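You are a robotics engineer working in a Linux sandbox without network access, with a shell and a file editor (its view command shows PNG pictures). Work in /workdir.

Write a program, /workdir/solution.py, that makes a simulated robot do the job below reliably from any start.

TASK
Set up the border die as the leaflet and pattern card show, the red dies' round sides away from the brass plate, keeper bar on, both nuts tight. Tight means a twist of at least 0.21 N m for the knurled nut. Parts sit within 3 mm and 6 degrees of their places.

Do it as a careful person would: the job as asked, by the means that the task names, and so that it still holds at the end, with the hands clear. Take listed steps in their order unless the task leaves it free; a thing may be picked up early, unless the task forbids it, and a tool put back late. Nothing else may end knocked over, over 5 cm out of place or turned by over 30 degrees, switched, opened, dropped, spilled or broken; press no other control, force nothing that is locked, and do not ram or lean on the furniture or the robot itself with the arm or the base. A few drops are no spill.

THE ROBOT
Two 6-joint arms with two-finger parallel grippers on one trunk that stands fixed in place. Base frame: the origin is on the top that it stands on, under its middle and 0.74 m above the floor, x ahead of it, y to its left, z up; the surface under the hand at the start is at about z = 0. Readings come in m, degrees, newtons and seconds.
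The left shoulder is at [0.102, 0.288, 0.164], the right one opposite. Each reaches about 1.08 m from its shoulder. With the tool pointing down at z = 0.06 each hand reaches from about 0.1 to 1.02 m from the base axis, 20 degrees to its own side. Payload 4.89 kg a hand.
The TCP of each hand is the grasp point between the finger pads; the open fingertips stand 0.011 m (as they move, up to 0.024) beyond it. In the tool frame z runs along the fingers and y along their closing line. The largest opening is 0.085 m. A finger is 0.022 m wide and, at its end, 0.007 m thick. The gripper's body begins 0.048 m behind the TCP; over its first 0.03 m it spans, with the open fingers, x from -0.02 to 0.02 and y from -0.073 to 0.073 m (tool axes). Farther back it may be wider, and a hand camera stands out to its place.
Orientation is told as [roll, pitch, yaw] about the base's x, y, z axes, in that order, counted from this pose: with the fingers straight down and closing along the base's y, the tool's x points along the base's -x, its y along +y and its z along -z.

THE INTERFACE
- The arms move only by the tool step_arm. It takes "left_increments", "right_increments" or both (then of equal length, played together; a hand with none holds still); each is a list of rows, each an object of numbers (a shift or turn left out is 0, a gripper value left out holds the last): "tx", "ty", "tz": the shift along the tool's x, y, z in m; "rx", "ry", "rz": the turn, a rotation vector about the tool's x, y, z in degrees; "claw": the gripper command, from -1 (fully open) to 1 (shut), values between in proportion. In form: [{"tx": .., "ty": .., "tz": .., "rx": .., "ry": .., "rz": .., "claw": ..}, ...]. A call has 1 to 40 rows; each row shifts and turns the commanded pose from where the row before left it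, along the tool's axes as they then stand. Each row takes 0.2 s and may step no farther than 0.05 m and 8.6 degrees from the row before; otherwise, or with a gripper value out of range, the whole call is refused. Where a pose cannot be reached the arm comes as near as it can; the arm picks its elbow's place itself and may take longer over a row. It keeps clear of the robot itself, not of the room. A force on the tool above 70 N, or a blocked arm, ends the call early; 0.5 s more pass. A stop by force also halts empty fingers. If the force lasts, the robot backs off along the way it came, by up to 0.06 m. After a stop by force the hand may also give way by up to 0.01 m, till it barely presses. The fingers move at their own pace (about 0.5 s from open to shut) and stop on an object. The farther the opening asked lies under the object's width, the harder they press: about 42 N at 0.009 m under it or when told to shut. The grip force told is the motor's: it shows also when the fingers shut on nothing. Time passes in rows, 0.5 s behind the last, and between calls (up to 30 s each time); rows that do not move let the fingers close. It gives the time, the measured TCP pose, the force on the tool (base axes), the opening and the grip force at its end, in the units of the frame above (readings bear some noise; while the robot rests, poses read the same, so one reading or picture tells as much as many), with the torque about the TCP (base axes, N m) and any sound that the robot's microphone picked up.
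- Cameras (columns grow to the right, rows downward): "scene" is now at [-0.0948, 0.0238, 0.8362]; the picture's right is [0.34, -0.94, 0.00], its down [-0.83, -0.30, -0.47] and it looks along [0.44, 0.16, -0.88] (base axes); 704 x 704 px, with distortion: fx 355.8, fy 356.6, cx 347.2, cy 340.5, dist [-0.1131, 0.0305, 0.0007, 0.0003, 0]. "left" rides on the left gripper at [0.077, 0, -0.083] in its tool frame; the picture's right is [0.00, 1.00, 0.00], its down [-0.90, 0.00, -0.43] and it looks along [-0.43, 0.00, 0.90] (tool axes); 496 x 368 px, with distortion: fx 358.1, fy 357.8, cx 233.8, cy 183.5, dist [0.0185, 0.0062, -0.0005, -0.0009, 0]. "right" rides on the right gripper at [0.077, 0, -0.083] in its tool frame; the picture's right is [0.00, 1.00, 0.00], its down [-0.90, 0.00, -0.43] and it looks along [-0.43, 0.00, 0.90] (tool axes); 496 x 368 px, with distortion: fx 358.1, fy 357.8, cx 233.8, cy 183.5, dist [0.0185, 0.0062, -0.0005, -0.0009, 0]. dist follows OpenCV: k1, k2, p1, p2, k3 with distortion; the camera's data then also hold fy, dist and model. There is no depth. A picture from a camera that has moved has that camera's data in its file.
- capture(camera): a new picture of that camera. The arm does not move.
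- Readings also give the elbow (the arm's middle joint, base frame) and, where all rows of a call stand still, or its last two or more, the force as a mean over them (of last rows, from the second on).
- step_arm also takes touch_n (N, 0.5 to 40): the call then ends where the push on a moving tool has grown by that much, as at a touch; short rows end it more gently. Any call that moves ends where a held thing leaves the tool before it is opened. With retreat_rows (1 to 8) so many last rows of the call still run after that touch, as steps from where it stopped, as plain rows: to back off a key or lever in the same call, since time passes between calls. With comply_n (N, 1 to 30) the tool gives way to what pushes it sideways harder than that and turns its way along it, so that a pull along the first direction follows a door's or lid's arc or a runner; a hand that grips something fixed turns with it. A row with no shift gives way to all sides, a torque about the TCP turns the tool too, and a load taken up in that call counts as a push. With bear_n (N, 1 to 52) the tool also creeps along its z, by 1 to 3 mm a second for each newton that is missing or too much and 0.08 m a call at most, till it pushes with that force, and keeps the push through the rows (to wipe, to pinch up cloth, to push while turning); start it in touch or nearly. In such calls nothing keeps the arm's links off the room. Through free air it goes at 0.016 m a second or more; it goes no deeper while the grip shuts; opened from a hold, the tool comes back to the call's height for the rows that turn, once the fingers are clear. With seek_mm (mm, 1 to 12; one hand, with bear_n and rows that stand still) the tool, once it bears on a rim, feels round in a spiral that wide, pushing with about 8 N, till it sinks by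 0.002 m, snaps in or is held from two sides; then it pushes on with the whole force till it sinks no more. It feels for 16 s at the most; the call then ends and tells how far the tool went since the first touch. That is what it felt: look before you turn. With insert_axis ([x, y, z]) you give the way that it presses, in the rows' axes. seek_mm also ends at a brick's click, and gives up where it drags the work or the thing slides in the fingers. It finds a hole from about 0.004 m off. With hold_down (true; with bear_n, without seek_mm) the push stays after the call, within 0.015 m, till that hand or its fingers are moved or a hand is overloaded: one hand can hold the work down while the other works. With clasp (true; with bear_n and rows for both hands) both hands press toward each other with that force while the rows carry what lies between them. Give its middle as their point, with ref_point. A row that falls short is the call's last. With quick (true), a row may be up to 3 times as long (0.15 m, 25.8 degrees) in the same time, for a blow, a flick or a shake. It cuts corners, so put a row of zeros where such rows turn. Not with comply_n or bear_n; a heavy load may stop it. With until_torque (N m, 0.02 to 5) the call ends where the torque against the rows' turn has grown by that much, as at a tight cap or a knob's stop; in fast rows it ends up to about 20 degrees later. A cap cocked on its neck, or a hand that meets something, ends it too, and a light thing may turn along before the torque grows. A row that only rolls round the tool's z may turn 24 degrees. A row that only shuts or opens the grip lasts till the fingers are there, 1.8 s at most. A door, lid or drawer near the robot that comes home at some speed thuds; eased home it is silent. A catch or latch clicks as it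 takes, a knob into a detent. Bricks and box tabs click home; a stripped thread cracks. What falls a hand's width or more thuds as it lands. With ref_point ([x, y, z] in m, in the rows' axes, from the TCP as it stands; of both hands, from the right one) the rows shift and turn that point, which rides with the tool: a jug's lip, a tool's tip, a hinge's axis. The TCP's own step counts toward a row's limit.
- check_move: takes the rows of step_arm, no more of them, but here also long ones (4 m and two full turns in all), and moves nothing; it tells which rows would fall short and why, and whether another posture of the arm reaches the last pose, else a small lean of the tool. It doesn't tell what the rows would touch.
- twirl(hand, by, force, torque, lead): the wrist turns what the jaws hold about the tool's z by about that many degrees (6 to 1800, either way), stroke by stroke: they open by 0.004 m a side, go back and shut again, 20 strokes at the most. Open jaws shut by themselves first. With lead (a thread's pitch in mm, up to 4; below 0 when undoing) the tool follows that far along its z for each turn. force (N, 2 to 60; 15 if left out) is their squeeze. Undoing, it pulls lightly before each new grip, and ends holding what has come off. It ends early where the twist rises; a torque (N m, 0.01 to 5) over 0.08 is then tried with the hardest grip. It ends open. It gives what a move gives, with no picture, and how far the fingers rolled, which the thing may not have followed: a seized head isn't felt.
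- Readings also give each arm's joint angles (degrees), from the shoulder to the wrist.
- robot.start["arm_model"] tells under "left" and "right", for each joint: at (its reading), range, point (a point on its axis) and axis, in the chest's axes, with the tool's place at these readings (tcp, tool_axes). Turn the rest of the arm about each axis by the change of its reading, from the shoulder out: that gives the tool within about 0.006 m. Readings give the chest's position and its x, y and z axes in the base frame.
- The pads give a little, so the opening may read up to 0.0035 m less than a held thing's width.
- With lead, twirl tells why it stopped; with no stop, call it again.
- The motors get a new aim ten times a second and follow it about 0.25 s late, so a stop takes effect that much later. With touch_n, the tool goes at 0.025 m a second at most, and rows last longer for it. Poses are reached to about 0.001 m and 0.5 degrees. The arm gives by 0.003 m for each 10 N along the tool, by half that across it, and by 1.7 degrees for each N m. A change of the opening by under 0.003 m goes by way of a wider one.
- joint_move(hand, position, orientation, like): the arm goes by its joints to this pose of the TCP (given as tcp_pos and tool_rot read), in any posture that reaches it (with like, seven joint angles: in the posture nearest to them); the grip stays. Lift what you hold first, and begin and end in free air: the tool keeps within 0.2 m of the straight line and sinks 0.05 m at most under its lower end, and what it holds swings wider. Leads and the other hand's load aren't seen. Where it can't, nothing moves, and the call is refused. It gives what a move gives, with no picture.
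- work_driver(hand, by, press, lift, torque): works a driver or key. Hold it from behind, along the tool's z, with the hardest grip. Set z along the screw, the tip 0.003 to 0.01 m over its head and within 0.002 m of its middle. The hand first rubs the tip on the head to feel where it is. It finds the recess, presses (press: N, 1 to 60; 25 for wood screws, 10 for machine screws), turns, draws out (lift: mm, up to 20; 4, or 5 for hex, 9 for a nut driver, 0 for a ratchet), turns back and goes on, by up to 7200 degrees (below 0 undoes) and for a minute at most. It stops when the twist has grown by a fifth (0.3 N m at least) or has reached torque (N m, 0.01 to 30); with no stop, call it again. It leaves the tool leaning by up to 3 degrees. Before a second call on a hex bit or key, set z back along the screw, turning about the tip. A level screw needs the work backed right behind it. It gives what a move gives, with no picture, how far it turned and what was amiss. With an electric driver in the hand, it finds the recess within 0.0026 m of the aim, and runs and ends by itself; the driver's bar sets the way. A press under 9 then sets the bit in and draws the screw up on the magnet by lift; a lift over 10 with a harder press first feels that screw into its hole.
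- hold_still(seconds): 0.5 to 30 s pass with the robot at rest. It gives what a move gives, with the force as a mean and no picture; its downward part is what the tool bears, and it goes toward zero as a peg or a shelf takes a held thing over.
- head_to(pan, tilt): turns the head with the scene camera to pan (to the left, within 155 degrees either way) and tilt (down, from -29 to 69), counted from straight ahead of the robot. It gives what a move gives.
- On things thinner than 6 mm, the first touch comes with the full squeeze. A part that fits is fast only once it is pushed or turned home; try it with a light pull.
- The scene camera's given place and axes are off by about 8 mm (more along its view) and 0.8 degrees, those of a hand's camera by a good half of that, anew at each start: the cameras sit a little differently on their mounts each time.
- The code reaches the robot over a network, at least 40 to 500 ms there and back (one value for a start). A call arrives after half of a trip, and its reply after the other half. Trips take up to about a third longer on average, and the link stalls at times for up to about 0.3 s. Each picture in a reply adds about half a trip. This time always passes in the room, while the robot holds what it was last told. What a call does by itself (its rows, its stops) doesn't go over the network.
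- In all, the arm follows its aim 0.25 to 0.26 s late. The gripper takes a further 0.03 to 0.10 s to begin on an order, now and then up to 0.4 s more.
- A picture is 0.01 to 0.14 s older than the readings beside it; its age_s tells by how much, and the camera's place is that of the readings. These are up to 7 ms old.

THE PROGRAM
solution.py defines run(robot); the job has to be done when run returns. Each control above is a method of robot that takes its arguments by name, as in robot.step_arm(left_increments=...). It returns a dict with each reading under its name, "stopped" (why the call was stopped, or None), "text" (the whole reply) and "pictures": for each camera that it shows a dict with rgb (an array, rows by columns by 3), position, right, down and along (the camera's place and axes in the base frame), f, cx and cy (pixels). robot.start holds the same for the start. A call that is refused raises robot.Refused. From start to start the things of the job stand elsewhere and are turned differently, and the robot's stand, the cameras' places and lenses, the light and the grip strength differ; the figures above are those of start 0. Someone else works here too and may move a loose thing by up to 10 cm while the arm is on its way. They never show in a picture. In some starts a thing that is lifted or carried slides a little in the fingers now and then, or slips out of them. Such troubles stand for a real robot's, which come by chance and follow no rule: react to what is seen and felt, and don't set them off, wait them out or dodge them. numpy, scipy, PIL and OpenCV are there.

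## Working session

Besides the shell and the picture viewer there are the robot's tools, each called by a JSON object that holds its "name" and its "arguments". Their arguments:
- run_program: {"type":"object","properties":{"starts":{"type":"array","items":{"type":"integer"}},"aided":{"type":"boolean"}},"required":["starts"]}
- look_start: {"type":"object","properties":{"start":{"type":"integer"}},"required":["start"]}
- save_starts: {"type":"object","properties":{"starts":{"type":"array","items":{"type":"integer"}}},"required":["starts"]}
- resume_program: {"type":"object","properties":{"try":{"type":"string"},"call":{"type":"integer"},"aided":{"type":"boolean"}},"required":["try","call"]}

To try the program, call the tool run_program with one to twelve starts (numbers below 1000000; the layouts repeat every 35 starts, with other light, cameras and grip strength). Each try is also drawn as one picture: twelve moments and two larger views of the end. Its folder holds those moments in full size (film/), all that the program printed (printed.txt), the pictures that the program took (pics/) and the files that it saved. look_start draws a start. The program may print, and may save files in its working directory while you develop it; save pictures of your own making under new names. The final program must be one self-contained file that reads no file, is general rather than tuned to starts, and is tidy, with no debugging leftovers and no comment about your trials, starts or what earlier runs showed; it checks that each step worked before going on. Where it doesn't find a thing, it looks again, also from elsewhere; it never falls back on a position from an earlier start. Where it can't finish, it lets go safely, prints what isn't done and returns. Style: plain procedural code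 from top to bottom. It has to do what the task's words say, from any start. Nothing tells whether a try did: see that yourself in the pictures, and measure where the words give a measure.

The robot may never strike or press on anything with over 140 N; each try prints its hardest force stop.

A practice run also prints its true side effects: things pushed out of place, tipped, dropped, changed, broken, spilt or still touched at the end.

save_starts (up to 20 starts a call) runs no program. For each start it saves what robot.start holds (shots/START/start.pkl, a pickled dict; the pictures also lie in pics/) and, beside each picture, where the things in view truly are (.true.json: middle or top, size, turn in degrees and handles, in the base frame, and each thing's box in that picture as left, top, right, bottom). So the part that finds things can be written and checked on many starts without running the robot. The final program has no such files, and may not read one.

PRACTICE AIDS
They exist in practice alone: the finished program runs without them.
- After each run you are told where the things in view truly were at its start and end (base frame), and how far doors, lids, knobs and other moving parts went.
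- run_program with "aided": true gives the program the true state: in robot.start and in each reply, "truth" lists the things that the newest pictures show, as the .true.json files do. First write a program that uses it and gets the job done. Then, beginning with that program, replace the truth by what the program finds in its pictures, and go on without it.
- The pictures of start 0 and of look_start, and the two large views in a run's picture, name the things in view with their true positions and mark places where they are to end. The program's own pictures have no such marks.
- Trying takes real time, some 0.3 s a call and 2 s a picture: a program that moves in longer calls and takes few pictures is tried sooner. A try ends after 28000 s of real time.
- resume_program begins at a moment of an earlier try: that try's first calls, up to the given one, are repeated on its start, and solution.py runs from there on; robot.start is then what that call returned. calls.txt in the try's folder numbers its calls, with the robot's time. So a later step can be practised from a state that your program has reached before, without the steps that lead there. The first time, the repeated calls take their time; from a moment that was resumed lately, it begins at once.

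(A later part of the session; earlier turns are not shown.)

{"name": "resume_program", "arguments": {"try": "037_start84", "call": 745, "aided": true}}

```text
start 84: the program ran to its end; ended at 1635 s after 145 calls; force stops 0; side effects: none; picture: runs/038_start84/film.png
truly, at the start (base frame, m): red scale die middle [0.367, 0.157, 0.025], turned -21.0 degrees; yellow dot die middle [0.373, -0.403, 0.025], turned -163.0 degrees; red scale die middle [0.233, -0.057, 0.025], turned -55.0 degrees; blue ring die middle [0.453, 0.031, 0.025], turned 2.0 degrees; green star die middle [0.199, 0.167, 0.025], turned 70.0 degrees; blue ring die middle [0.422, -0.294, 0.025], turned -143.0 degrees; red scale die middle [0.338, -0.304, 0.025], turned 69.0 degrees; yellow dot die middle [0.38, 0.357, 0.025], turned 140.0 degrees; red scale die middle [0.089, -0.223, 0.025], turned 47.0 degrees; keeper bar middle [0.185, -0.05, 0.005], turned -90.0 degrees; knurled nut middle [0.218, 0.226, 0.007], turned -98.0 degrees; knurled nut middle [0.085, -0.102, 0.007], turned -27.0 degrees; die leaflet middle [0.597, 0.011, 0.133], turned -90.0 degrees; pattern card middle [0.529, -0.465, 0.05], turned -96.0 degrees; white line die middle [0.27, -0.37, 0.025], turned -96.0 degrees; white line die middle [0.205, 0.27, 0.025], turned 7.0 degrees
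truly, at the end (base frame, m): red scale die middle [0.275, -0.104, 0.035], turned -90.0 degrees; yellow dot die middle [0.275, 0.031, 0.035], turned -90.0 degrees; red scale die middle [0.275, 0.004, 0.035], turned -90.0 degrees; blue ring die middle [0.275, -0.023, 0.035], turned 0.0 degrees; green star die middle [0.275, -0.05, 0.035], turned 0.0 degrees; blue ring die middle [0.275, -0.077, 0.035], turned -90.0 degrees; red scale die middle [0.275, -0.158, 0.035], turned -90.0 degrees; yellow dot die middle [0.275, -0.131, 0.035], turned 180.0 degrees; red scale die middle [0.275, 0.058, 0.035], turned -90.0 degrees; keeper bar middle [0.274, -0.05, 0.039], turned -90.0 degrees; knurled nut middle [0.275, -0.202, 0.051], turned 153.0 degrees; knurled nut middle [0.275, 0.102, 0.051], turned 89.0 degrees
calls 145 cpu 3 []
```

```bash
cd /workdir && ls runs/038_start84 | head -30 | tr '\n' ' '; echo; cut -c1-200 runs/038_start84/dev.txt | head -60; echo ---; cut -c1-200 runs/038_start84/printed.txt | head
```

```text
calls.txt d008.jpg d023.jpg d033.jpg d072.jpg d089.jpg dev.txt film film.png log.txt pics printed.txt solution.py v008.pkl v023.pkl v033.pkl v072.pkl v089.pkl 
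== second nut 1272.1
search nut
  plan nut left [  0.156   0.098   0.027 345.      0.   ] 0.62 True True
   measured nut [0.1558 0.0946 0.0001] 0.0 up 1.0 q 0.86
   vs truth #8 [-0.2 -0.4 -0.4] yaw 44.0 tilt 180
  plan nut left [  0.156   0.095   0.027 345.      0.   ] 0.09 True True
  took 0.0286 22.6 [-0.     -0.      0.0266] [0.3, 0.1, 0.6]
  hold [-0.3  0.  -0.1] 0.0 q 0.78 0.8 42 43 0.0286
   vs truth #23 [ 0.2 -0.1  0.3] yaw 29.0 tilt 180
   true slide [-0.1 -0.1  0.2] tilt 180
  lowered 0.4 [0.9 0.2 0.4 0.  0. ] True [0.2, 0.7, 0.4]
  felt -0.2 : it sank and bears again, or is held from two sides; the comm
  hold [-0.1  0.  -0.2] 0.0 q 0.82 0.86 41 43 0.0274
   vs truth #33 [ 0.1 -0.3 -0.2] yaw 22.0 tilt 180
   true slide [ 0.   0.2 -0.3] tilt 180
  lowered 0.3 [0.9 0.5 0.3 0.  0. ] True [0.3, -0.6, 0.6]
  felt -0.2 : it sank and bears again, or is held from two sides; the comm
  recover stopped in row 3 (left hand): it sank and bears again, or is held from two sides; the commanded pose is now the measured one 0.0274
  lowered -0.4 [-0.5  1.1 -0.4  0.2  0. ] True [-0.4, -0.4, 0.4]
  turn over 0.0273 [([0.38, -0.24, 0.007], 180)]
  turned [-1.2 -1.6  7.5  0.   0.3] [([0.379, -0.242, 0.014], 90)]
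  turn over 0.0278 [([0.379, -0.243, 0.014], 90)]
  turned [-0.5  0.4 -5.2 -0.1  0.2] [([0.38, -0.239, 0.007], 0)]
  plan nut right [ 0.38  -0.24   0.027  0.     0.   ] 0.54 True True
   measured nut [ 0.3798 -0.2396 -0.    ] 0.0 up 1.0 q 0.76
   vs truth #72 [-0.2 -0.6 -0.5] yaw 7.0 tilt 0
  plan nut right [ 0.38  -0.24   0.027  0.     0.   ] 0.02 True True
  took 0.0295 22.6 [-0.0008 -0.      0.0271] [0.4, -0.1, 0.0]
  hold [-0.   0.  -0.1] 0.0 q 0.64 0.71 36 40 0.0295
   vs truth #89 [ 0.6 -0.4 -0.4] yaw 7.3 tilt 0
   true slide [ 0.6  0.3 -0.5] tilt 0
  lowered 16.9 [ 1.9 -0.2 16.9 -0.2 -0.3] True [0.1, 0.7, -0.4]
  felt 7.3 ): it sank and bears again, or is held from two sides; the com
  twirl 5.1 None 720.0 [-0.2, -0.5, -100.4] [(0.056, 167.0)]
  twirl 3.5 None 720.0 [-0.9, -0.3, -99.9] [(0.053, 165.0)]
  !! call 105 the twist at the wrist rose to the torque asked for
  twirl 1.4 the twist at the wrist rose to the torque asked for 673.0 [-0.8, 1.0, -42.2] [(0.051, 160.0)]
  tighten -0.012 0.365 steps 20 [-0.06 -0.08  0.32  0.27  0.38  0.48] 22.6 0.0279 [(0.051, 153.0)]
---
calls 145 cpu 3 []
```

```bash
cd /workdir && cat src/a_head.py src/f_move.py
```

```text
"""Sets up the border die: nine dies into the holder, the keeper bar over them, both nuts tight.

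Lengths are in m and angles in degrees. A pose of a hand is (x, y, z, yaw, tilt): the fingers always
close along a level line, and a positive tilt points them toward the side of the hand's camera.
A thing has a place (the middle of its underside) and axes; the round side of a red die is its +y.
The holder's x runs along its pockets and its +y points away from the brass plate.
"""
import re
from itertools import product
from types import SimpleNamespace

import cv2
import numpy as np
from scipy.optimize import least_squares
from scipy.spatial.distance import cdist
from scipy.spatial.transform import Rotation

# The pattern card from end to end, and the pockets in the leaflet's order.
PATTERN = ("red", "yellow", "red", "blue", "green", "blue", "red", "yellow", "red")
POCKET_ORDER = (4, 3, 5, 1, 7, 2, 6, 0, 8)

# The parts.
PITCH, STUD_X = 0.027, 0.152
HOLDER_LENGTH, HOLDER_WIDTH, HOLDER_TOP, POCKET_FLOOR = 0.344, 0.056, 0.028, 0.010
BOSS_TOP, STUD_TOP = 0.034, 0.068
SHANK_WIDTH, SHANK_TOP, HEAD_WIDTH, DIE_TOP = 0.0197, 0.024, 0.0138, 0.050
HEAD_MIDDLE = 0.038
KEEPER_LENGTH, KEEPER_WIDTH, KEEPER_TOP = 0.336, 0.034, 0.010
NUT_WIDTH, NUT_TOP, NUT_TRAVEL, THREAD_MM = 0.0286, 0.013, 0.0073, 1.25
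TWIST_NEEDED, TWIST_MARGIN, TWIST_AIM = 0.21, 0.04, 0.29

# The leaflet and the card on their stands (length, depth, top), and how far they lean back for each m of height.
SHEETS, SHEET_LEAN = ((0.42, 0.2, 0.27), (0.32, 0.088, 0.105)), 0.45

# The robot.
HANDS = ("left", "right")
BASE = {"left": np.array([0.06, 0.42]), "right": np.array([0.06, -0.42])}
SIDE = {"left": 1, "right": -1}
POLE = np.array([0.0, 0.0])
POLE_PARTS = [(0, 0, 0.024, 1.0), (0, 0, 0.056, 0.04), (0.04, 0, 0.028, 0.115)]
FINGERTIP, PAD_HALF, WRIST_RADIUS = 0.024, 0.011, 0.088
CAMERA_PLACE, CAMERA_VIEW = np.array([0.077, 0.0, -0.083]), np.array([-0.43, 0.0, 0.903])
CARRY_HEIGHT, BACK_OFF = 0.135, 0.086

# Where a hand's camera searches: the distance from the arm's base, and the angle toward the robot's middle.
SEARCH_SPOTS = ((0.13, -40), (0.13, 30), (0.13, 100), (0.36, 80), (0.36, 45), (0.36, 10), (0.36, -25), (0.3, -65),
                (0.55, -15), (0.55, 15), (0.55, 50))

# The map of the table top, as seen from above.
CELL, MAP_CORNER, MAP_SHAPE = 0.004, np.array([-0.24, -1.0]), (260, 450)
UP = np.array([0.0, 0.0, 1.0])


# ---------------------------------------------------------------- geometry

def wrap(angle, period=360):
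    return (angle + period / 2) % period - period / 2


def heading(angle):
    return np.array([np.cos(np.radians(angle)), np.sin(np.radians(angle)), 0.0])


def bearing(vector):
    return np.degrees(np.arctan2(vector[1], vector[0]))


def turned(yaw, pitch=0.0, roll=0.0):
    return Rotation.from_euler("xyz", [roll, pitch, yaw], degrees=True).as_matrix()


def tool_axes(yaw, tilt=0.0, roll=0.0):
    return turned(yaw, tilt, roll) * [-1, 1, -1]


def apart(a, b):
    """Distance as seen from above."""
    return np.linalg.norm(np.asarray(a)[..., :2] - np.asarray(b)[..., :2], axis=-1)


def new_thing(kind, place, axes=None, measured=False):
    return SimpleNamespace(kind=kind, place=np.array(place, float), measured=measured, astray=False,
                           axes=np.eye(3) if axes is None else axes)


def yaw_of(thing):
    return bearing(thing.axes[:, 0])


def lean_of(thing, yaw):
    """How far a thing's top leans toward this bearing."""
    return np.degrees(np.arctan2(thing.axes[:, 2] @ heading(yaw), thing.axes[2, 2]))


def point_of(thing, x, y=0.0, z=0.0):
    return thing.place + thing.axes @ [x, y, z]


def head_of(thing):
    """The middle of a die's coloured head; of other things, their place."""
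    return point_of(thing, 0, 0, HEAD_MIDDLE) if thing.kind in PATTERN else thing.place


def top_of(thing):
    return point_of(thing, 0, 0, {"keeper": KEEPER_TOP, "nut": NUT_TOP}.get(thing.kind, DIE_TOP))


def over_bar(bar, points, length, width):
    local = (np.asarray(points) - bar.place) @ bar.axes
    return (abs(local[..., 0]) < length / 2) & (abs(local[..., 1]) < width / 2)


# ---------------------------------------------------------------- room for the arm

def gripper_points(opening):
    """Points on the skin of the fingers, the gripper's body, its camera and the wrist, in the tool frame."""
    inner = opening / 2
    tip = FINGERTIP - 0.013 * max(0.0, (opening - 0.035) / 0.05) ** 1.5
    points = [(x, y, z) for x in (0.05, 0.075, 0.1) for y in (-0.025, 0, 0.025) for z in (-0.065, -0.11)]
    for z in np.r_[np.linspace(tip, 0.003, 4), np.arange(-0.005, -0.11, -0.008)]:
        thick = np.interp(z, (-0.036, -0.013), (0.02, PAD_HALF))
        outer = np.interp(z, (-0.07, -0.048, -0.036, -0.023, -0.013, tip - 0.008, tip),
                          (0.075, max(0.06, inner + 0.035), *(inner + np.array([0.038, 0.033, 0.014, 0.012, 0.0075]))))
        points += [(x, side * outer, z) for x in (-thick, 0, thick) for side in (-1, 1)]
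        points += [(x, side * (inner if z > -0.04 else outer / 3), z) for x in (-thick, thick) for side in (-1, 1)]
    for z in np.arange(-0.08, -0.26, -0.018):
        points += list(ring(z * UP, np.interp(z, (-0.25, -0.17), (0.065, 0.047)))[::2])
    return np.array(points)


def arm_shape(hand, pose):
    """The bearing of the arm's plane, its wrist's distance from the base, its stretch, and where its joints are."""
    along = tool_axes(*pose[3:])[:, 2]
    wrist = pose[:3] - 0.242 * along
    shoulder = np.r_[BASE[hand], 0.164]
    radius = apart(wrist, shoulder)
    plane = bearing(wrist - shoulder) + SIDE[hand] * np.degrees(np.arcsin(min(1.0, 0.133 / radius)))
    link = np.cross(heading(plane + 90), along)
    end = wrist + 0.1 * link / np.linalg.norm(link) - shoulder
    out, up = end @ heading(plane), end[2]
    stretch = np.hypot(out, up)
    rise = np.arctan2(up, out) + np.arccos(np.clip((0.425 ** 2 + stretch ** 2 - 0.392 ** 2) / (0.85 * stretch), -1, 1))
    elbow = shoulder + 0.425 * (np.cos(rise) * heading(plane) + np.sin(rise) * UP)
    return SimpleNamespace(plane=plane, radius=radius, stretch=stretch, elbow=elbow,
                           wrist=np.linspace(shoulder + out * heading(plane) + up * UP, shoulder + end, 4))


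def obstacles(job, hand, but=None):
    """What is in a hand's way, as upright cylinders (x, y, radius, top); the other arm counts as parked."""
    other = BASE[HANDS[hand == "left"]]
    found = POLE_PARTS + [(*BASE[hand], 0.075, 0.25), (*other, 0.075, 1.0), (*other * [0.8, 0.67], 0.07, 1.0)]
    for x in np.linspace(-0.162, 0.162, 37):
        found += [(*point_of(job.holder, x, y)[:2], 0.012, HOLDER_TOP) for y in (-0.017, 0, 0.017)]
    for side in (-1, 1):
        found += [(*point_of(job.holder, side * STUD_X)[:2], 0.013, STUD_TOP),
                  (*point_of(job.holder, side * 0.185)[:2], 0.014, 0.012)]
    loose = [thing for thing in job.things + [job.keeper]
             if thing and not (but and thing.kind == but.kind and apart(thing.place, head_of(but)) < 0.025)]
    for thing in loose + job.seated:
        foot = HOLDER_TOP if thing.astray else thing.place[2]
        if thing.kind == "keeper":
            line = np.linspace(point_of(thing, -0.155), point_of(thing, 0.155), 32)
            found += [(x, y, 0.018, z + KEEPER_TOP) for x, y, z in line]
        elif thing.kind == "nut":
            found.append((*thing.place[:2], 0.015, foot + NUT_TOP))
        else:
            found.append((*thing.place[:2], 0.0095 if foot > 0.005 else 0.013, foot + DIE_TOP))
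    return np.array(found)


def room_at(job, cylinders, points):
    """The least distance of these points from the things, the leaflet, the card and the walls."""
    cylinders = cylinders[cylinders[:, 3] > points[:, 2].min() - 0.03]
    beside = cdist(points[:, :2], cylinders[:, :2]) - cylinders[:, 2]
    things = np.maximum(beside, points[:, 2:] - cylinders[:, 3]).min(initial=1)
    return min(things, from_sheets(job, points), points[:, 1].min() - job.wall, job.far - points[:, 0].max())


def room_for(job, hand, pose, points, cylinders):
    """The room that the arm has at this pose; below zero if it would touch something or is out of reach."""
    arm = arm_shape(hand, pose)
    if arm.radius < 0.2 or arm.stretch > 0.805 or abs(arm.plane) > 165:
        return -1.0
    under_wrist, on_table = arm.wrist - WRIST_RADIUS * UP, cylinders[cylinders[:, 3] < 0.15]
    return min(room_at(job, cylinders, pose[:3] + points @ tool_axes(*pose[3:]).T),
               room_at(job, on_table + [0, 0, 0.07, 0], under_wrist), under_wrist[0, 2],
               min(arm.elbow[1], arm.wrist[0, 1]) - 0.07 - job.wall)


# ---------------------------------------------------------------- moving

def pose_of(job, hand):
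    """The hand's pose at the last reading."""
    _, tilt, yaw = job.now[hand + "_tool_rot"]
    return unwound(hand, np.r_[job.now[hand + "_tcp_pos"], yaw, tilt])


def unwound(hand, pose):
    """The pose with its yaw counted the way that the wrist can turn."""
    plane = arm_shape(hand, pose).plane
    return np.r_[pose[:3], plane + wrap(pose[3] - plane), pose[4]]


def raised(pose, by):
    return pose + [0, 0, by, 0, 0]


def backed(pose, by):
    """The pose drawn back along the fingers."""
    return np.r_[pose[:3] - by * tool_axes(*pose[3:])[:, 2], pose[3:]]


def poses_along(corners, step=0.04, turn=8.0):
    """Poses on the straight ways from corner to corner, at most a step and a turn apart."""
    poses = []
    for start, end in zip(corners, corners[1:]):
        count = int(max(np.linalg.norm((end - start)[:3]) / step, np.linalg.norm((end - start)[3:]) / turn)) + 1
        poses += [start + (end - start) * (i + 1) / count for i in range(count)]
    return poses


def rows_through(job, hand, poses):
    """The rows of increments that take a hand from where it is through these poses."""
    roll, tilt, yaw = job.now[hand + "_tool_rot"]
    place, axes, rows = np.array(job.now[hand + "_tcp_pos"]), tool_axes(yaw, tilt, roll), []
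    for pose in poses:
        next_axes = tool_axes(*pose[3:])
        row = np.r_[(pose[:3] - place) @ axes, Rotation.from_matrix(axes.T @ next_axes).as_rotvec(degrees=True)]
        rows.append(dict(zip(("tx", "ty", "tz", "rx", "ry", "rz"), row.tolist())))
        place, axes = pose[:3], next_axes
    return rows


def play(job, hand, rows, **options):
    """Runs rows on one arm; tells whether they ran to their end."""
    job.now = job.robot.step_arm(**{hand + "_increments": rows}, **options)
    return job.now["stopped"] is None


def claw_for(opening):
    return float(np.clip(1 - 2 * opening / 0.085, -1, 1))


def set_opening(job, hand, opening):
    play(job, hand, [{"claw": claw_for(opening)}])
    return job.now[hand + "_grip_width"]


def drive(job, hand, corners, step=0.04, rest=0, opening=None, **options):
    """Moves through the corners; tells whether the hand got to the last one."""
    rows = rows_through(job, hand, poses_along([pose_of(job, hand)] + list(corners), step)) + [{}] * rest
    if opening is not None:
        rows[0]["claw"] = claw_for(opening)
    for first in range(0, len(rows), 40):
        if not play(job, hand, rows[first:first + 40], **options):
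            return False
    return np.linalg.norm((pose_of(job, hand) - corners[-1])[:3]) < 0.02


def move(job, hand, pose, **options):
    """A straight move that turns the hand the short way."""
    yaw = pose_of(job, hand)[3]
    return drive(job, hand, [np.r_[pose[:3], yaw + wrap(pose[3] - yaw), pose[4]]], **options)


def settle(job, hand, pose):
    """Moves gently to a pose and corrects what is left of the error; gives up at a touch."""
    for _ in range(4):
        if not move(job, hand, pose, step=0.01, touch_n=10):
            return False
        error = pose_of(job, hand) - pose
        if apart(error, [0, 0]) < 0.0004 and abs(error[2]) < 0.001 and abs(wrap(error[3])) < 0.3:
            break
    return True


def rows_short(job, hand, corners):
    """How many rows of this way remain from the first one that the arm can't do; zero if it can do all."""
    rows = rows_through(job, hand, poses_along([pose_of(job, hand)] + list(corners), 0.4, 90))
    short = re.search(r"fall short\D*(\d*)", job.robot.check_move(**{hand + "_increments": rows})["text"])
    return max(1, len(rows) + 1 - int(short[1] or 1)) if short else 0


def in_the_open(job, pose):
    """The pose, shifted away from the pole, the arms' bases and the leaflet to where the hand can turn."""
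    place = pose[:2] - [max(0, 0.14 - from_sheets(job, pose[:3] * [1, 1, 0])) * (pose[2] < 0.3), 0]
    for middle, distance in ((POLE, 0.2), (BASE["left"], 0.32), (BASE["right"], 0.32)):
        place = middle + (place - middle) * max(1, distance / apart(place, middle))
    return np.r_[place, pose[2:]]


def routes(job, hand, start, end):
    """Ways from one pose to another: straight, by the open, or round the arm's base; low ones first."""
    azimuth = (bearing(start[:2] - BASE[hand]) + bearing(end[:2] - BASE[hand])) / 2
    for height in (CARRY_HEIGHT, 0.22, 0.36):
        up, down = (raised(pose, max(0, height - pose[2])) for pose in (start, end))
        out, back = in_the_open(job, up), in_the_open(job, down)
        yield [up, down, end]
        yield [up, out, back, down, end]
        for hub in (BASE[hand] + 0.36 * heading(azimuth)[:2], [0.3, 0.25 * BASE[hand][1]]):
            yield [up, out, np.r_[hub, (out + back)[2:] / 2], back, down, end]
            yield [up, out, np.r_[hub, out[2:]], np.r_[hub, back[2:]], back, down, end]


def find_route(job, hand, end, points, cylinders, onward=()):
    """The corners of a free way to a pose from which the onward poses are in reach too, or None."""
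    start, end = pose_of(job, hand), unwound(hand, end)
    onward = [np.r_[pose[:3], end[3] + wrap(pose[3] - end[3]), pose[4]] for pose in onward]
    needed = min(0.008, room_for(job, hand, start, points, cylinders) - 0.002,
                 room_for(job, hand, end, points, cylinders) - 0.002)
    refusals = 0
    for route in routes(job, hand, start, end):
        corners = [b for a, b in zip([start] + route, route) if abs(b - a).max() > 0.002] or [end]
        way = poses_along([start] + corners, 0.03, 15)
        if all(room_for(job, hand, pose, points, cylinders) > needed for pose in way):
            short, refusals = rows_short(job, hand, corners + onward), refusals + 1
            if not short:
                return corners
            if short <= len(onward) or refusals == 7:
                break
    return None


def travel(job, hand, poses, opening):
    """Takes an empty hand to the first of these poses that it can get to."""
    points, cylinders = gripper_points(opening), obstacles(job, hand)
    for pose in poses:
        route = room_for(job, hand, pose, points, cylinders) > 0.01 and find_route(job, hand, pose, points, cylinders)
        if route:
            return drive(job, hand, route, rest=2, opening=opening)
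    return False


def unfold(job, hand):
    """Frees an arm that is folded so close to the robot that it can't lift its hand straight up."""
    pose, cylinders = pose_of(job, hand), obstacles(job, hand)
    points, outward = gripper_points(job.now[hand + "_grip_width"]), bearing(pose[:2] - BASE[hand])
    needed = min(0.004, room_for(job, hand, pose, points, cylinders) - 0.002)
    for reach, rise, turn in product((0.02, 0.05, 0.1), (0.06, 0.02), (0, 45, -45, 90, -90, 180)):
        aside = pose + np.r_[reach * heading(outward + turn) + rise * UP, 0, 0]
        way = [aside, raised(aside, 0.1)]
        if (all(room_for(job, hand, each, points, cylinders) > needed for each in poses_along([pose] + way, 0.01))
                and not rows_short(job, hand, way)):
            return drive(job, hand, way)
    return False


def park(job, hand, outward=-5):
    """Stands an arm upright over its base, out of the other arm's way and out of the head's view."""
    poses = [np.r_[BASE[hand] + 0.3 * heading(SIDE[hand] * (angle - 26))[:2], 0.62, SIDE[hand] * angle, 0]
             for angle in (outward, 20, -5, -20)]
    job.parked[hand] = travel(job, hand, poses, 0.05) or (unfold(job, hand) and travel(job, hand, poses, 0.05))


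def look_at(job, hand, point, distance, attitudes):
    """A picture of a point from that far, at the first of the attitudes (yaw, tilt) that is in reach."""
    poses = [np.r_[point - tool_axes(*attitude) @ (CAMERA_PLACE + distance * CAMERA_VIEW), attitude]
             for attitude in attitudes]
    return look(job, hand) if travel(job, hand, poses, 0.085) else None
```

```bash
cd /workdir && sed -n 1,380p src/g_job.py
```

```text
# ---------------------------------------------------------------- getting to know the table

def holder_views(job, hand, scale):
    """Pictures of the holder from straight above, along it both ways at both ends, and from its near side."""
    holder, views = job.holder, []
    front = wrap(yaw_of(holder) + 90, 180)
    for x, distance, yaws, tilts in ((0, 0.27, (0, 25, -25, -50, 50), (25, 15)), (0.1, 0.19, (90, 70), (0,)),
                                     (-0.1, 0.19, (90, 70), (0,)), (0, 0.32, (0, 25, -25), (0, 15)),
                                     (-0.1, 0.19, (-90, -70), (0,)), (0.1, 0.19, (-90, -70), (0,))):
        middle = holder.place + x * heading(front + 90) + HOLDER_TOP * UP
        attitudes = [(front + yaw, tilt) for tilt in tilts for yaw in yaws]
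        views.append(look_at(job, hand, middle, distance * scale, attitudes))
    return [view for view in views if view]


def calibrate(job, hand):
    """Finds the holder's exact pose, as this hand reaches it, together with the mount of the hand's camera."""
    for scale in (1, 1.2, 1.4):
        job.mount[hand][:] = 0
        views = holder_views(job, hand, scale)
        if len(views) < 3:
            continue
        holder = fit_mount(views, job.holder)
        print("holder", hand, holder.place.round(4), round(yaw_of(holder), 2), "q", round(holder.quality, 2), len(views), (job.mount[hand] * 1000).round(1))  #D
        if holder.quality > 0.42:
            job.holder = job.holder_by_hand[hand] = turn_from_brass(views, holder)
            for view in views:
                note_things(job, view)
            return
    raise RuntimeError("the holder could not be measured")


def fit_mount(views, rough):
    """Sets the camera's mount so that the views, taken in one by one, agree on the holder's pose; gives that pose."""
    corners = np.c_[box_outline(0.24, HOLDER_WIDTH), np.full(4, HOLDER_TOP)]
    holder, shown, guess = new_thing("holder", rough.place, rough.axes), [], np.zeros(9)

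    def errors(values):
        views[0].mount[:] = values[:6]
        holder.place = np.r_[rough.place[:2] + values[6:8], 0]
        holder.axes = turned(yaw_of(rough) + np.degrees(values[8]))
        misses = [project(view, holder.place + corners @ holder.axes.T) - pixels for view, pixels in zip(views, shown)]
        return np.r_[np.ravel(misses), values[:6] / [0.004, 0.004, 0.008, 0.006, 0.006, 0.006]]

    for view in views:
        heights, pitches = ((-0.004, 0, 0.004), 0) if shown else (np.linspace(-0.02, 0.02, 11), 4)
        fits = [refine([view], measure_bar(view, holder, height, pitches), (0.01, 0.01, 0.01, 0.01, 0.01, 0.05))
                for height in heights]
        alone = max(fits, key=lambda fit: fit.support)
        print("   alone", alone.place.round(4), round(alone.quality, 2))  #D
        shown.append(project(view, alone.place + corners @ alone.axes.T))
        guess = least_squares(errors, guess, x_scale=0.001, loss="soft_l1").x
        errors(guess)
    return refine(views, holder, (0.01, 0.01, 0.0001, 0, 0, 0.05), mount_leeway=(0.005,) * 3 + (0.01,) * 3)


def turn_from_brass(views, holder):
    """The holder, turned end for end if need be, so that the brass plate is on its -y side."""
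    brass = {}
    for side in (-1, 1):
        plate = np.array([point_of(holder, x, side * HOLDER_WIDTH / 2, z)
                          for x in np.linspace(-0.04, 0.04, 17) for z in (0.01, 0.014, 0.018)])
        facing = [view for view in views
                  if side * (camera_of(view)[0] - holder.place) @ holder.axes[:, 1] > HOLDER_WIDTH / 2 + 0.03]
        brass[side] = max([share(view, "brass", plate) for view in facing], default=0.2)
    print("brass", brass)  #D
    return new_thing("holder", holder.place, holder.axes @ turned(0 if brass[-1] > brass[1] else 180), True)


def use_hand(job, hand):
    """Makes way for this hand by parking the other one."""
    other = HANDS[hand == "left"]
    if not job.parked[other]:
        park(job, other)
    job.parked[hand] = False
    job.holder = job.holder_by_hand.get(hand, job.holder)


def head_view(job, outward):
    """A picture from the head, with both arms upright and turned outward by about that angle."""
    for hand in sorted(HANDS, key=job.parked.get):
        park(job, hand, outward)
    job.parked = dict.fromkeys(HANDS, outward < 0)
    return look(job, "scene")


def note_parts(job, view):
    """Brings the places of all loose parts, the keeper bar too, up to date with a picture."""
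    if "keeper bar" not in job.done:
        job.keeper = find_keeper(job, view) or job.keeper
    note_things(job, view)


def get_ready(job):
    """Lifts the hands, finds the holder, the leaflet and the card, and then the parts."""
    for hand in HANDS:
        picture = job.now["pictures"][hand]
        job.camera_offset[hand] = np.subtract(picture["position"], job.now[hand + "_tcp_pos"]) @ given_axes(picture)
    for hand in HANDS:
        pose = pose_of(job, hand)
        move(job, hand, raised(pose, max(0, 0.42 - pose[2])))
    job.now = job.robot.head_to(pan=0, tilt=65)
    note_walls(job, look(job, "scene"))
    for angle, pan, tilt in ((-5, 0, 65), (15, 0, 55), (-5, 20, 62), (15, -20, 62)):
        job.now = job.robot.head_to(pan=pan, tilt=tilt)
        view = head_view(job, angle)
        note_walls(job, view)
        rough = find_holder(view)
        sheets = rough and find_sheets(job, view, rough)
        if sheets:
            break
    else:
        raise RuntimeError("the holder, the leaflet and the card were not all found")
    rough = measure_bar(view, rough, 0)
    job.holder, job.sheets = rough, sheets
    for hand in HANDS:
        use_hand(job, hand)
        calibrate(job, hand)
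    view.mount[:3] += (job.holder.place - rough.place) * [1, 1, 0] @ view.given_axes
    job.sheets = find_sheets(job, view, job.holder) or job.sheets
    note_parts(job, view)
    print("rough", rough.place.round(4), round(rough.quality, 2), "wall", job.wall, "keeper", job.keeper and job.keeper.place.round(3), [(t.kind, t.place[:2].round(3).tolist()) for t in job.things])  #D
    dev_view(job, view)  #D


def failures(job, thing):
    """How often a thing has been tried in vain at its place. Close to the leaflet or the card it may be a print."""
    doubt = 2 * (not thing.measured and from_sheets(job, thing.place) < 0.025)
    return doubt + sum(kind == thing.kind and apart(place, thing.place) < 0.025 for kind, place in job.failures)


def known(job, kind, tries):
    """The things of a kind with fewer failures than that. One that is astray comes first and gets more tries."""
    things = [each for each in job.things + [job.keeper]
              if each and each.kind == kind and failures(job, each) < tries + 6 * each.astray]
    return sorted(things, key=lambda each: (not each.astray, failures(job, each) // 2, apart(each.place, job.focus)))


def search(job, kind, tries):
    """Looks for a kind of part with the head, then with each hand's camera all over its side of the table.

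    Each time that more tries are allowed, it looks from other places.
    """
    print("search", kind)  #D
    shift = (18, 0, -18)[tries // 2 % 3]
    for angle in (-5, 45 - abs(shift)):
        if not known(job, kind, tries):
            note_parts(job, head_view(job, angle))
    for hand, (radius, inward) in product(HANDS, SEARCH_SPOTS):
        if known(job, kind, tries):
            return
        use_hand(job, hand)
        angle = -SIDE[hand] * (inward + shift)
        attitudes = [(angle + turn, tilt) for tilt in ((45, 30) if radius < 0.2 else (15, 0)) for turn in (0, 30, -30)]
        view = look_at(job, hand, np.r_[BASE[hand], 0] + radius * heading(angle), 0.36, attitudes)
        if view:
            note_parts(job, view)


# ---------------------------------------------------------------- picking up

def pad_pose(point, yaw, tilt):
    """The pose that puts the lowest spot of the finger pads at a point."""
    return np.r_[point + tool_axes(yaw, tilt) @ [PAD_HALF * np.sign(tilt), 0, -FINGERTIP], yaw, tilt]


def lying_grasps(die):
    """Ways to hold a lying die so that a quarter turn of the hand stands it up, or just to lay it elsewhere."""
    head = bearing(die.axes[:, 2])
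    shank, middle = (die.place + along * heading(head) - 0.008 * UP for along in (0.018, DIE_TOP / 2))
    options = [(0, pad_pose(shank, head, 50), 0.032, -40, False),
               (0.5, pad_pose(shank, head + 180, -40), 0.032, 50, False)]
    for turn, tilt, shift in product(range(0, 360, 15), (0, 30, 45, 60), (0, 0.009, -0.009)):
        across, askew = abs(wrap(turn, 180)) < 45, abs(wrap(turn, 90))
        point = shank + shift * heading(head) if across else middle + shift * heading(head + 90)
        if askew <= (30 if across else 15):
            options.append((5 + tilt / 45 + askew / 15 + 100 * abs(shift), pad_pose(point, head + turn, tilt),
                            0.032 + askew / 3000 if across else 0.066, tilt, False))
    return options


def grasp_options(thing):
    """Ways to hold a thing: (cost, pose, opening, the hand's tilt to put it down, whether fit to seat it)."""
    yaw, turns, nut = yaw_of(thing), range(0, 360, 15), thing.kind == "nut"
    if thing.kind == "keeper":
        return [(20 * abs(x) + tilt / 10,
                 pad_pose(point_of(thing, x, 0, 0.002), yaw + turn, tilt + round(lean_of(thing, yaw + turn))),
                 0.047, tilt, True)
                for x, turn, tilt in product((0, 0.015, -0.015, 0.03, -0.03), (0, 180), (0, 20, 30))
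                if abs(lean_of(thing, yaw + 90)) < 12]
    if thing.astray:
        top = top_of(thing)
        return [(tilt / 30 + (thing.stretch - 1) * abs(wrap(turn, 180)) / 5 + 400 * (0.011 - depth),
                 pad_pose(np.r_[top[:2], max(top[2] - depth, 0.002)], yaw + turn + 90 * nut, tilt),
                 0.038 if nut else 0.028, 40 if nut and thing.stretch > 1.2 else tilt, False)
                for turn, tilt, depth in product(turns, (0, 30), (0.011, 0.007, 0.003))]
    if nut:
        return [(cost, pad_pose(point_of(thing, 0, 0, 0.003), turn, tilt), 0.04, tilt, tilt == 0)
                for turn in turns for tilt, cost in ((0, 0), (30, 1), (45, 1.5), (60, 2.5))]
    if thing.axes[2, 2] < 0.5:
        return lying_grasps(thing)
    options = []
    for turn in turns:
        askew = abs(wrap(turn, 90)) * thing.measured
        square = not thing.measured or turn % (180 if thing.kind == "red" else 90) == 0
        options += [(cost + askew / 15, pad_pose(point_of(thing, 0, 0, 0.027), yaw + turn, tilt),
                     0.03 if askew else 0.026, tilt, square and tilt == 0)
                    for tilt, cost in ((0, 0), (45, 1), (30, 1.4), (60, 2), (72, 3))]
    return options


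def seat_yaws(job, kind, turn):
    """The hand's yaws at which it may seat a thing that it holds turned by that much."""
    turns = {"red": [turn], "nut": [0, 180, 90, 270]}.get(kind, [0, 180])
    return [yaw_of(job.holder) + each for each in turns]


def reaches_seat(job, hand, kind, seat, turn):
    """Whether this hand can seat a thing that it holds turned by that much."""
    arm = arm_shape(hand, np.r_[point_of(job.holder, *seat) + 0.04 * UP, 0, 0])
    return (arm.radius > 0.235 and arm.elbow[1] - 0.09 > job.wall
            and any(abs(wrap(yaw - arm.plane)) < 170 for yaw in seat_yaws(job, kind, turn)))


def hover_over(thing, pose):
    """The pose from which the hand's camera looks at a thing before the hand goes in."""
    return backed(pose, 0.15 if thing.kind == "keeper" else BACK_OFF)


def plan_grasp(job, thing, seat):
    """The best grasp of a thing that a hand can get to, with the way there; None if there is none."""
    grasps = []
    for hand in HANDS:
        cylinders = obstacles(job, hand, thing)
        for cost, pose, opening, upright, square in grasp_options(thing):
            arm, points, hover = arm_shape(hand, pose), gripper_points(opening), hover_over(thing, pose)
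            twist = abs(wrap(pose[3] - arm.plane))
            if twist > 168 or (arm.radius < 0.25 and not pose[4]) or apart(pose, POLE) < 0.06:
                continue
            room = min(room_for(job, hand, each, points, cylinders) for each in (pose, hover))
            direct = square and reaches_seat(job, hand, thing.kind, seat, pose[3] - yaw_of(thing))
            cost += 1.5 * (not direct) + 200 * max(0, 0.01 - room) + 8 * max(0, arm.stretch - 0.5) + twist / 400
            cost += (2 if thing.measured else 0.5) * job.parked[hand]
            cost += 0.003 * abs(unwound(hand, pose)[3] - pose_of(job, hand)[3])
            cost += 3 * sum(apart(hover, bad) < 0.03 and abs(wrap(hover[3] - bad[3])) < 50 for bad in job.bad_views)
            if room > 0:
                grasps.append(SimpleNamespace(cost=cost, hand=hand, thing=thing, pose=pose, hover=hover,
                                              opening=opening, upright=upright, direct=direct, upside_down=False))
    for grasp in sorted(grasps, key=lambda each: each.cost)[:40]:
        use_hand(job, grasp.hand)
        grasp.route = find_route(job, grasp.hand, grasp.hover, gripper_points(grasp.opening),
                                 obstacles(job, grasp.hand), [grasp.pose])
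        print("  plan", thing.kind, grasp.hand, grasp.pose.round(3), round(grasp.cost, 2), grasp.direct, bool(grasp.route))  #D
        if grasp.route:
            return grasp
    return None


def approach(job, thing, seat):
    """Brings a hand over a thing and measures it from there, till the hand is lined up; gives the grasp."""
    steady = False
    for looks in range(5):
        grasp = plan_grasp(job, thing, seat)
        if grasp is None:
            break
        off = pose_of(job, grasp.hand) - unwound(grasp.hand, grasp.hover)
        if looks and np.linalg.norm(off[:3]) < 0.01 and np.linalg.norm(off[3:]) < 10:
            return grasp
        if not drive(job, grasp.hand, grasp.route, rest=2, opening=0.085 if not looks else 0.06):
            break
        view = look(job, grasp.hand)
        note_things(job, view)
        found = measure(job, view, thing)
        dev_view(job, view, found)  #D
        if found is None:
            job.bad_views.append(grasp.hover)
            break
        if steady and apart(found.place, thing.place) < 0.003:
            return grasp
        steady, thing = thing.measured, found
        if thing.kind == "keeper":
            job.keeper = thing
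    job.failures.append((thing.kind, head_of(thing)))
    return None


def approach_astray(job, thing, seat):
    """Looks at a fallen part from two places above it and brings a hand over it; gives the grasp.

    If it lies on or against the holder so that the fingers can't take it, they draw it clear instead.
    """
    missed_before = failures(job, thing) // 2 % 2
    job.failures.append((thing.kind, thing.place))
    hand = min(HANDS, key=lambda each: abs(apart(thing.place, BASE[each]) - 0.42))
    use_hand(job, hand)
    outward, views, blobs = bearing(thing.place[:2] - BASE[hand]), [], []
    for side in (-1, 1):
        point = thing.place + 0.035 * side * heading(outward + 90) + HEAD_MIDDLE * UP
        view = look_at(job, hand, point, 0.22, [(outward + turn, 25) for turn in (0, 40, -40, 80, -80)])
        near = view and [blob for blob in loose_blobs(job, view, thing.kind) if apart(blob.place, thing.place) < 0.04]
        if not near:
            forget(job, thing, 0.001 if view and thing.astray else -1)
            return None
        views.append(view)
        blobs.append(min(near, key=lambda blob: apart(blob.place, thing.place)))
    found = measure_astray(views, blobs)
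    if not found:
        return None
    forget(job, thing, 0.001)
    forget(job, found, 0.025)
    job.things.append(found)
    at_holder = over_bar(job.holder, found.place, HOLDER_LENGTH + 0.06, HOLDER_WIDTH + 0.06)
    grasp = not (at_holder and missed_before) and plan_grasp(job, found, seat)
    if at_holder and not grasp:
        draw_clear(job, hand, found, top_of(found), job.holder.axes[:, 1])
    return grasp if grasp and drive(job, grasp.hand, grasp.route, rest=2, opening=grasp.opening) else None


def approach_fallen_keeper(job, thing, seat):
    """Looks at the fallen keeper bar from two sides and brings a hand over it; gives the grasp.

    If the fingers can't take it as it lies, they draw it clear instead.
    """
    hand = min(HANDS, key=lambda each: abs(apart(thing.place, BASE[each]) - 0.42) + 0.1 * job.parked[each])
    use_hand(job, hand)
    across = wrap(yaw_of(thing) + 90, 180)
    views = [look_at(job, hand, thing.place * [1, 1, 0] + HOLDER_TOP * UP, 0.35,
                     [(across + turn, tilt) for tilt in tilts for turn in (0, 20, -20, 40, -40)])
             for tilts in ((5, -5), (35, 28))]
    found = all(views) and measure_fallen_keeper(job, views)
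    [dev_view(job, view, found or None) for view in views if view]  #D
    if not found:
        return approach(job, thing, seat)
    job.keeper = found
    grasp = found.quality > 0.4 and plan_grasp(job, found, seat)
    if grasp and drive(job, grasp.hand, grasp.route, rest=2, opening=grasp.opening):
        return grasp
    job.failures.append((found.kind, found.place))
    draw_clear(job, hand, found, top_of(found), heading(yaw_of(found) + 90))
    return None


def draw_clear(job, hand, thing, top, across):
    """Presses the shut fingers on top of a thing and draws it to the more open side, along this line across it."""
    use_hand(job, hand)
    cylinders, points = obstacles(job, hand, thing), gripper_points(0)
    way = max((across, -across), key=lambda each: sum(
        min(room_at(job, cylinders, np.array([top * [1, 1, 0] + far * each])), 0.015) for far in (0.02, 0.04, 0.06)))
    poses = [pad_pose(top + 0.005 * way, bearing(way) + turn, 0) for turn in range(0, 360, 30)]
    poses.sort(key=lambda pose: -min(room_for(job, hand, pose, points, cylinders), 0.005))
    if travel(job, hand, [raised(pose, 0.07) for pose in poses], 0):
        touch_down(job, hand)
        print("  draw", pose_of(job, hand).round(3), way.round(2))  #D
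        move(job, hand, pose_of(job, hand) + np.r_[0.035 * way, 0, 0], step=0.003, bear_n=12)
        print("  drew", pose_of(job, hand).round(3), job.now[hand + "_ft_force"], job.now["stopped"])  #D
        move(job, hand, raised(pose_of(job, hand), 0.12))
        forget(job, thing, 0.001)
        look_round(job, hand)


def look_round(job, hand):
    """Opens the fingers wide and notes what lies below them."""
    set_opening(job, hand, 0.085)
    view = look(job, hand)
    note_parts(job, view)
    dev_view(job, view, None)  #D


def holds(job, hand):
    return job.now[hand + "_grip_width"] > 0.006 and job.now[hand + "_finger_force"] > 5


def let_go(job, grasp):
    """Opens the fingers just enough and draws them back along themselves."""
    set_opening(job, grasp.hand, grasp.opening)
    move(job, grasp.hand, hover_over(grasp.thing, pose_of(job, grasp.hand)), rest=2)


def take(job, grasp):
    """Goes down to the thing, closes on it and lifts it; notes how it sits in the hand."""
```

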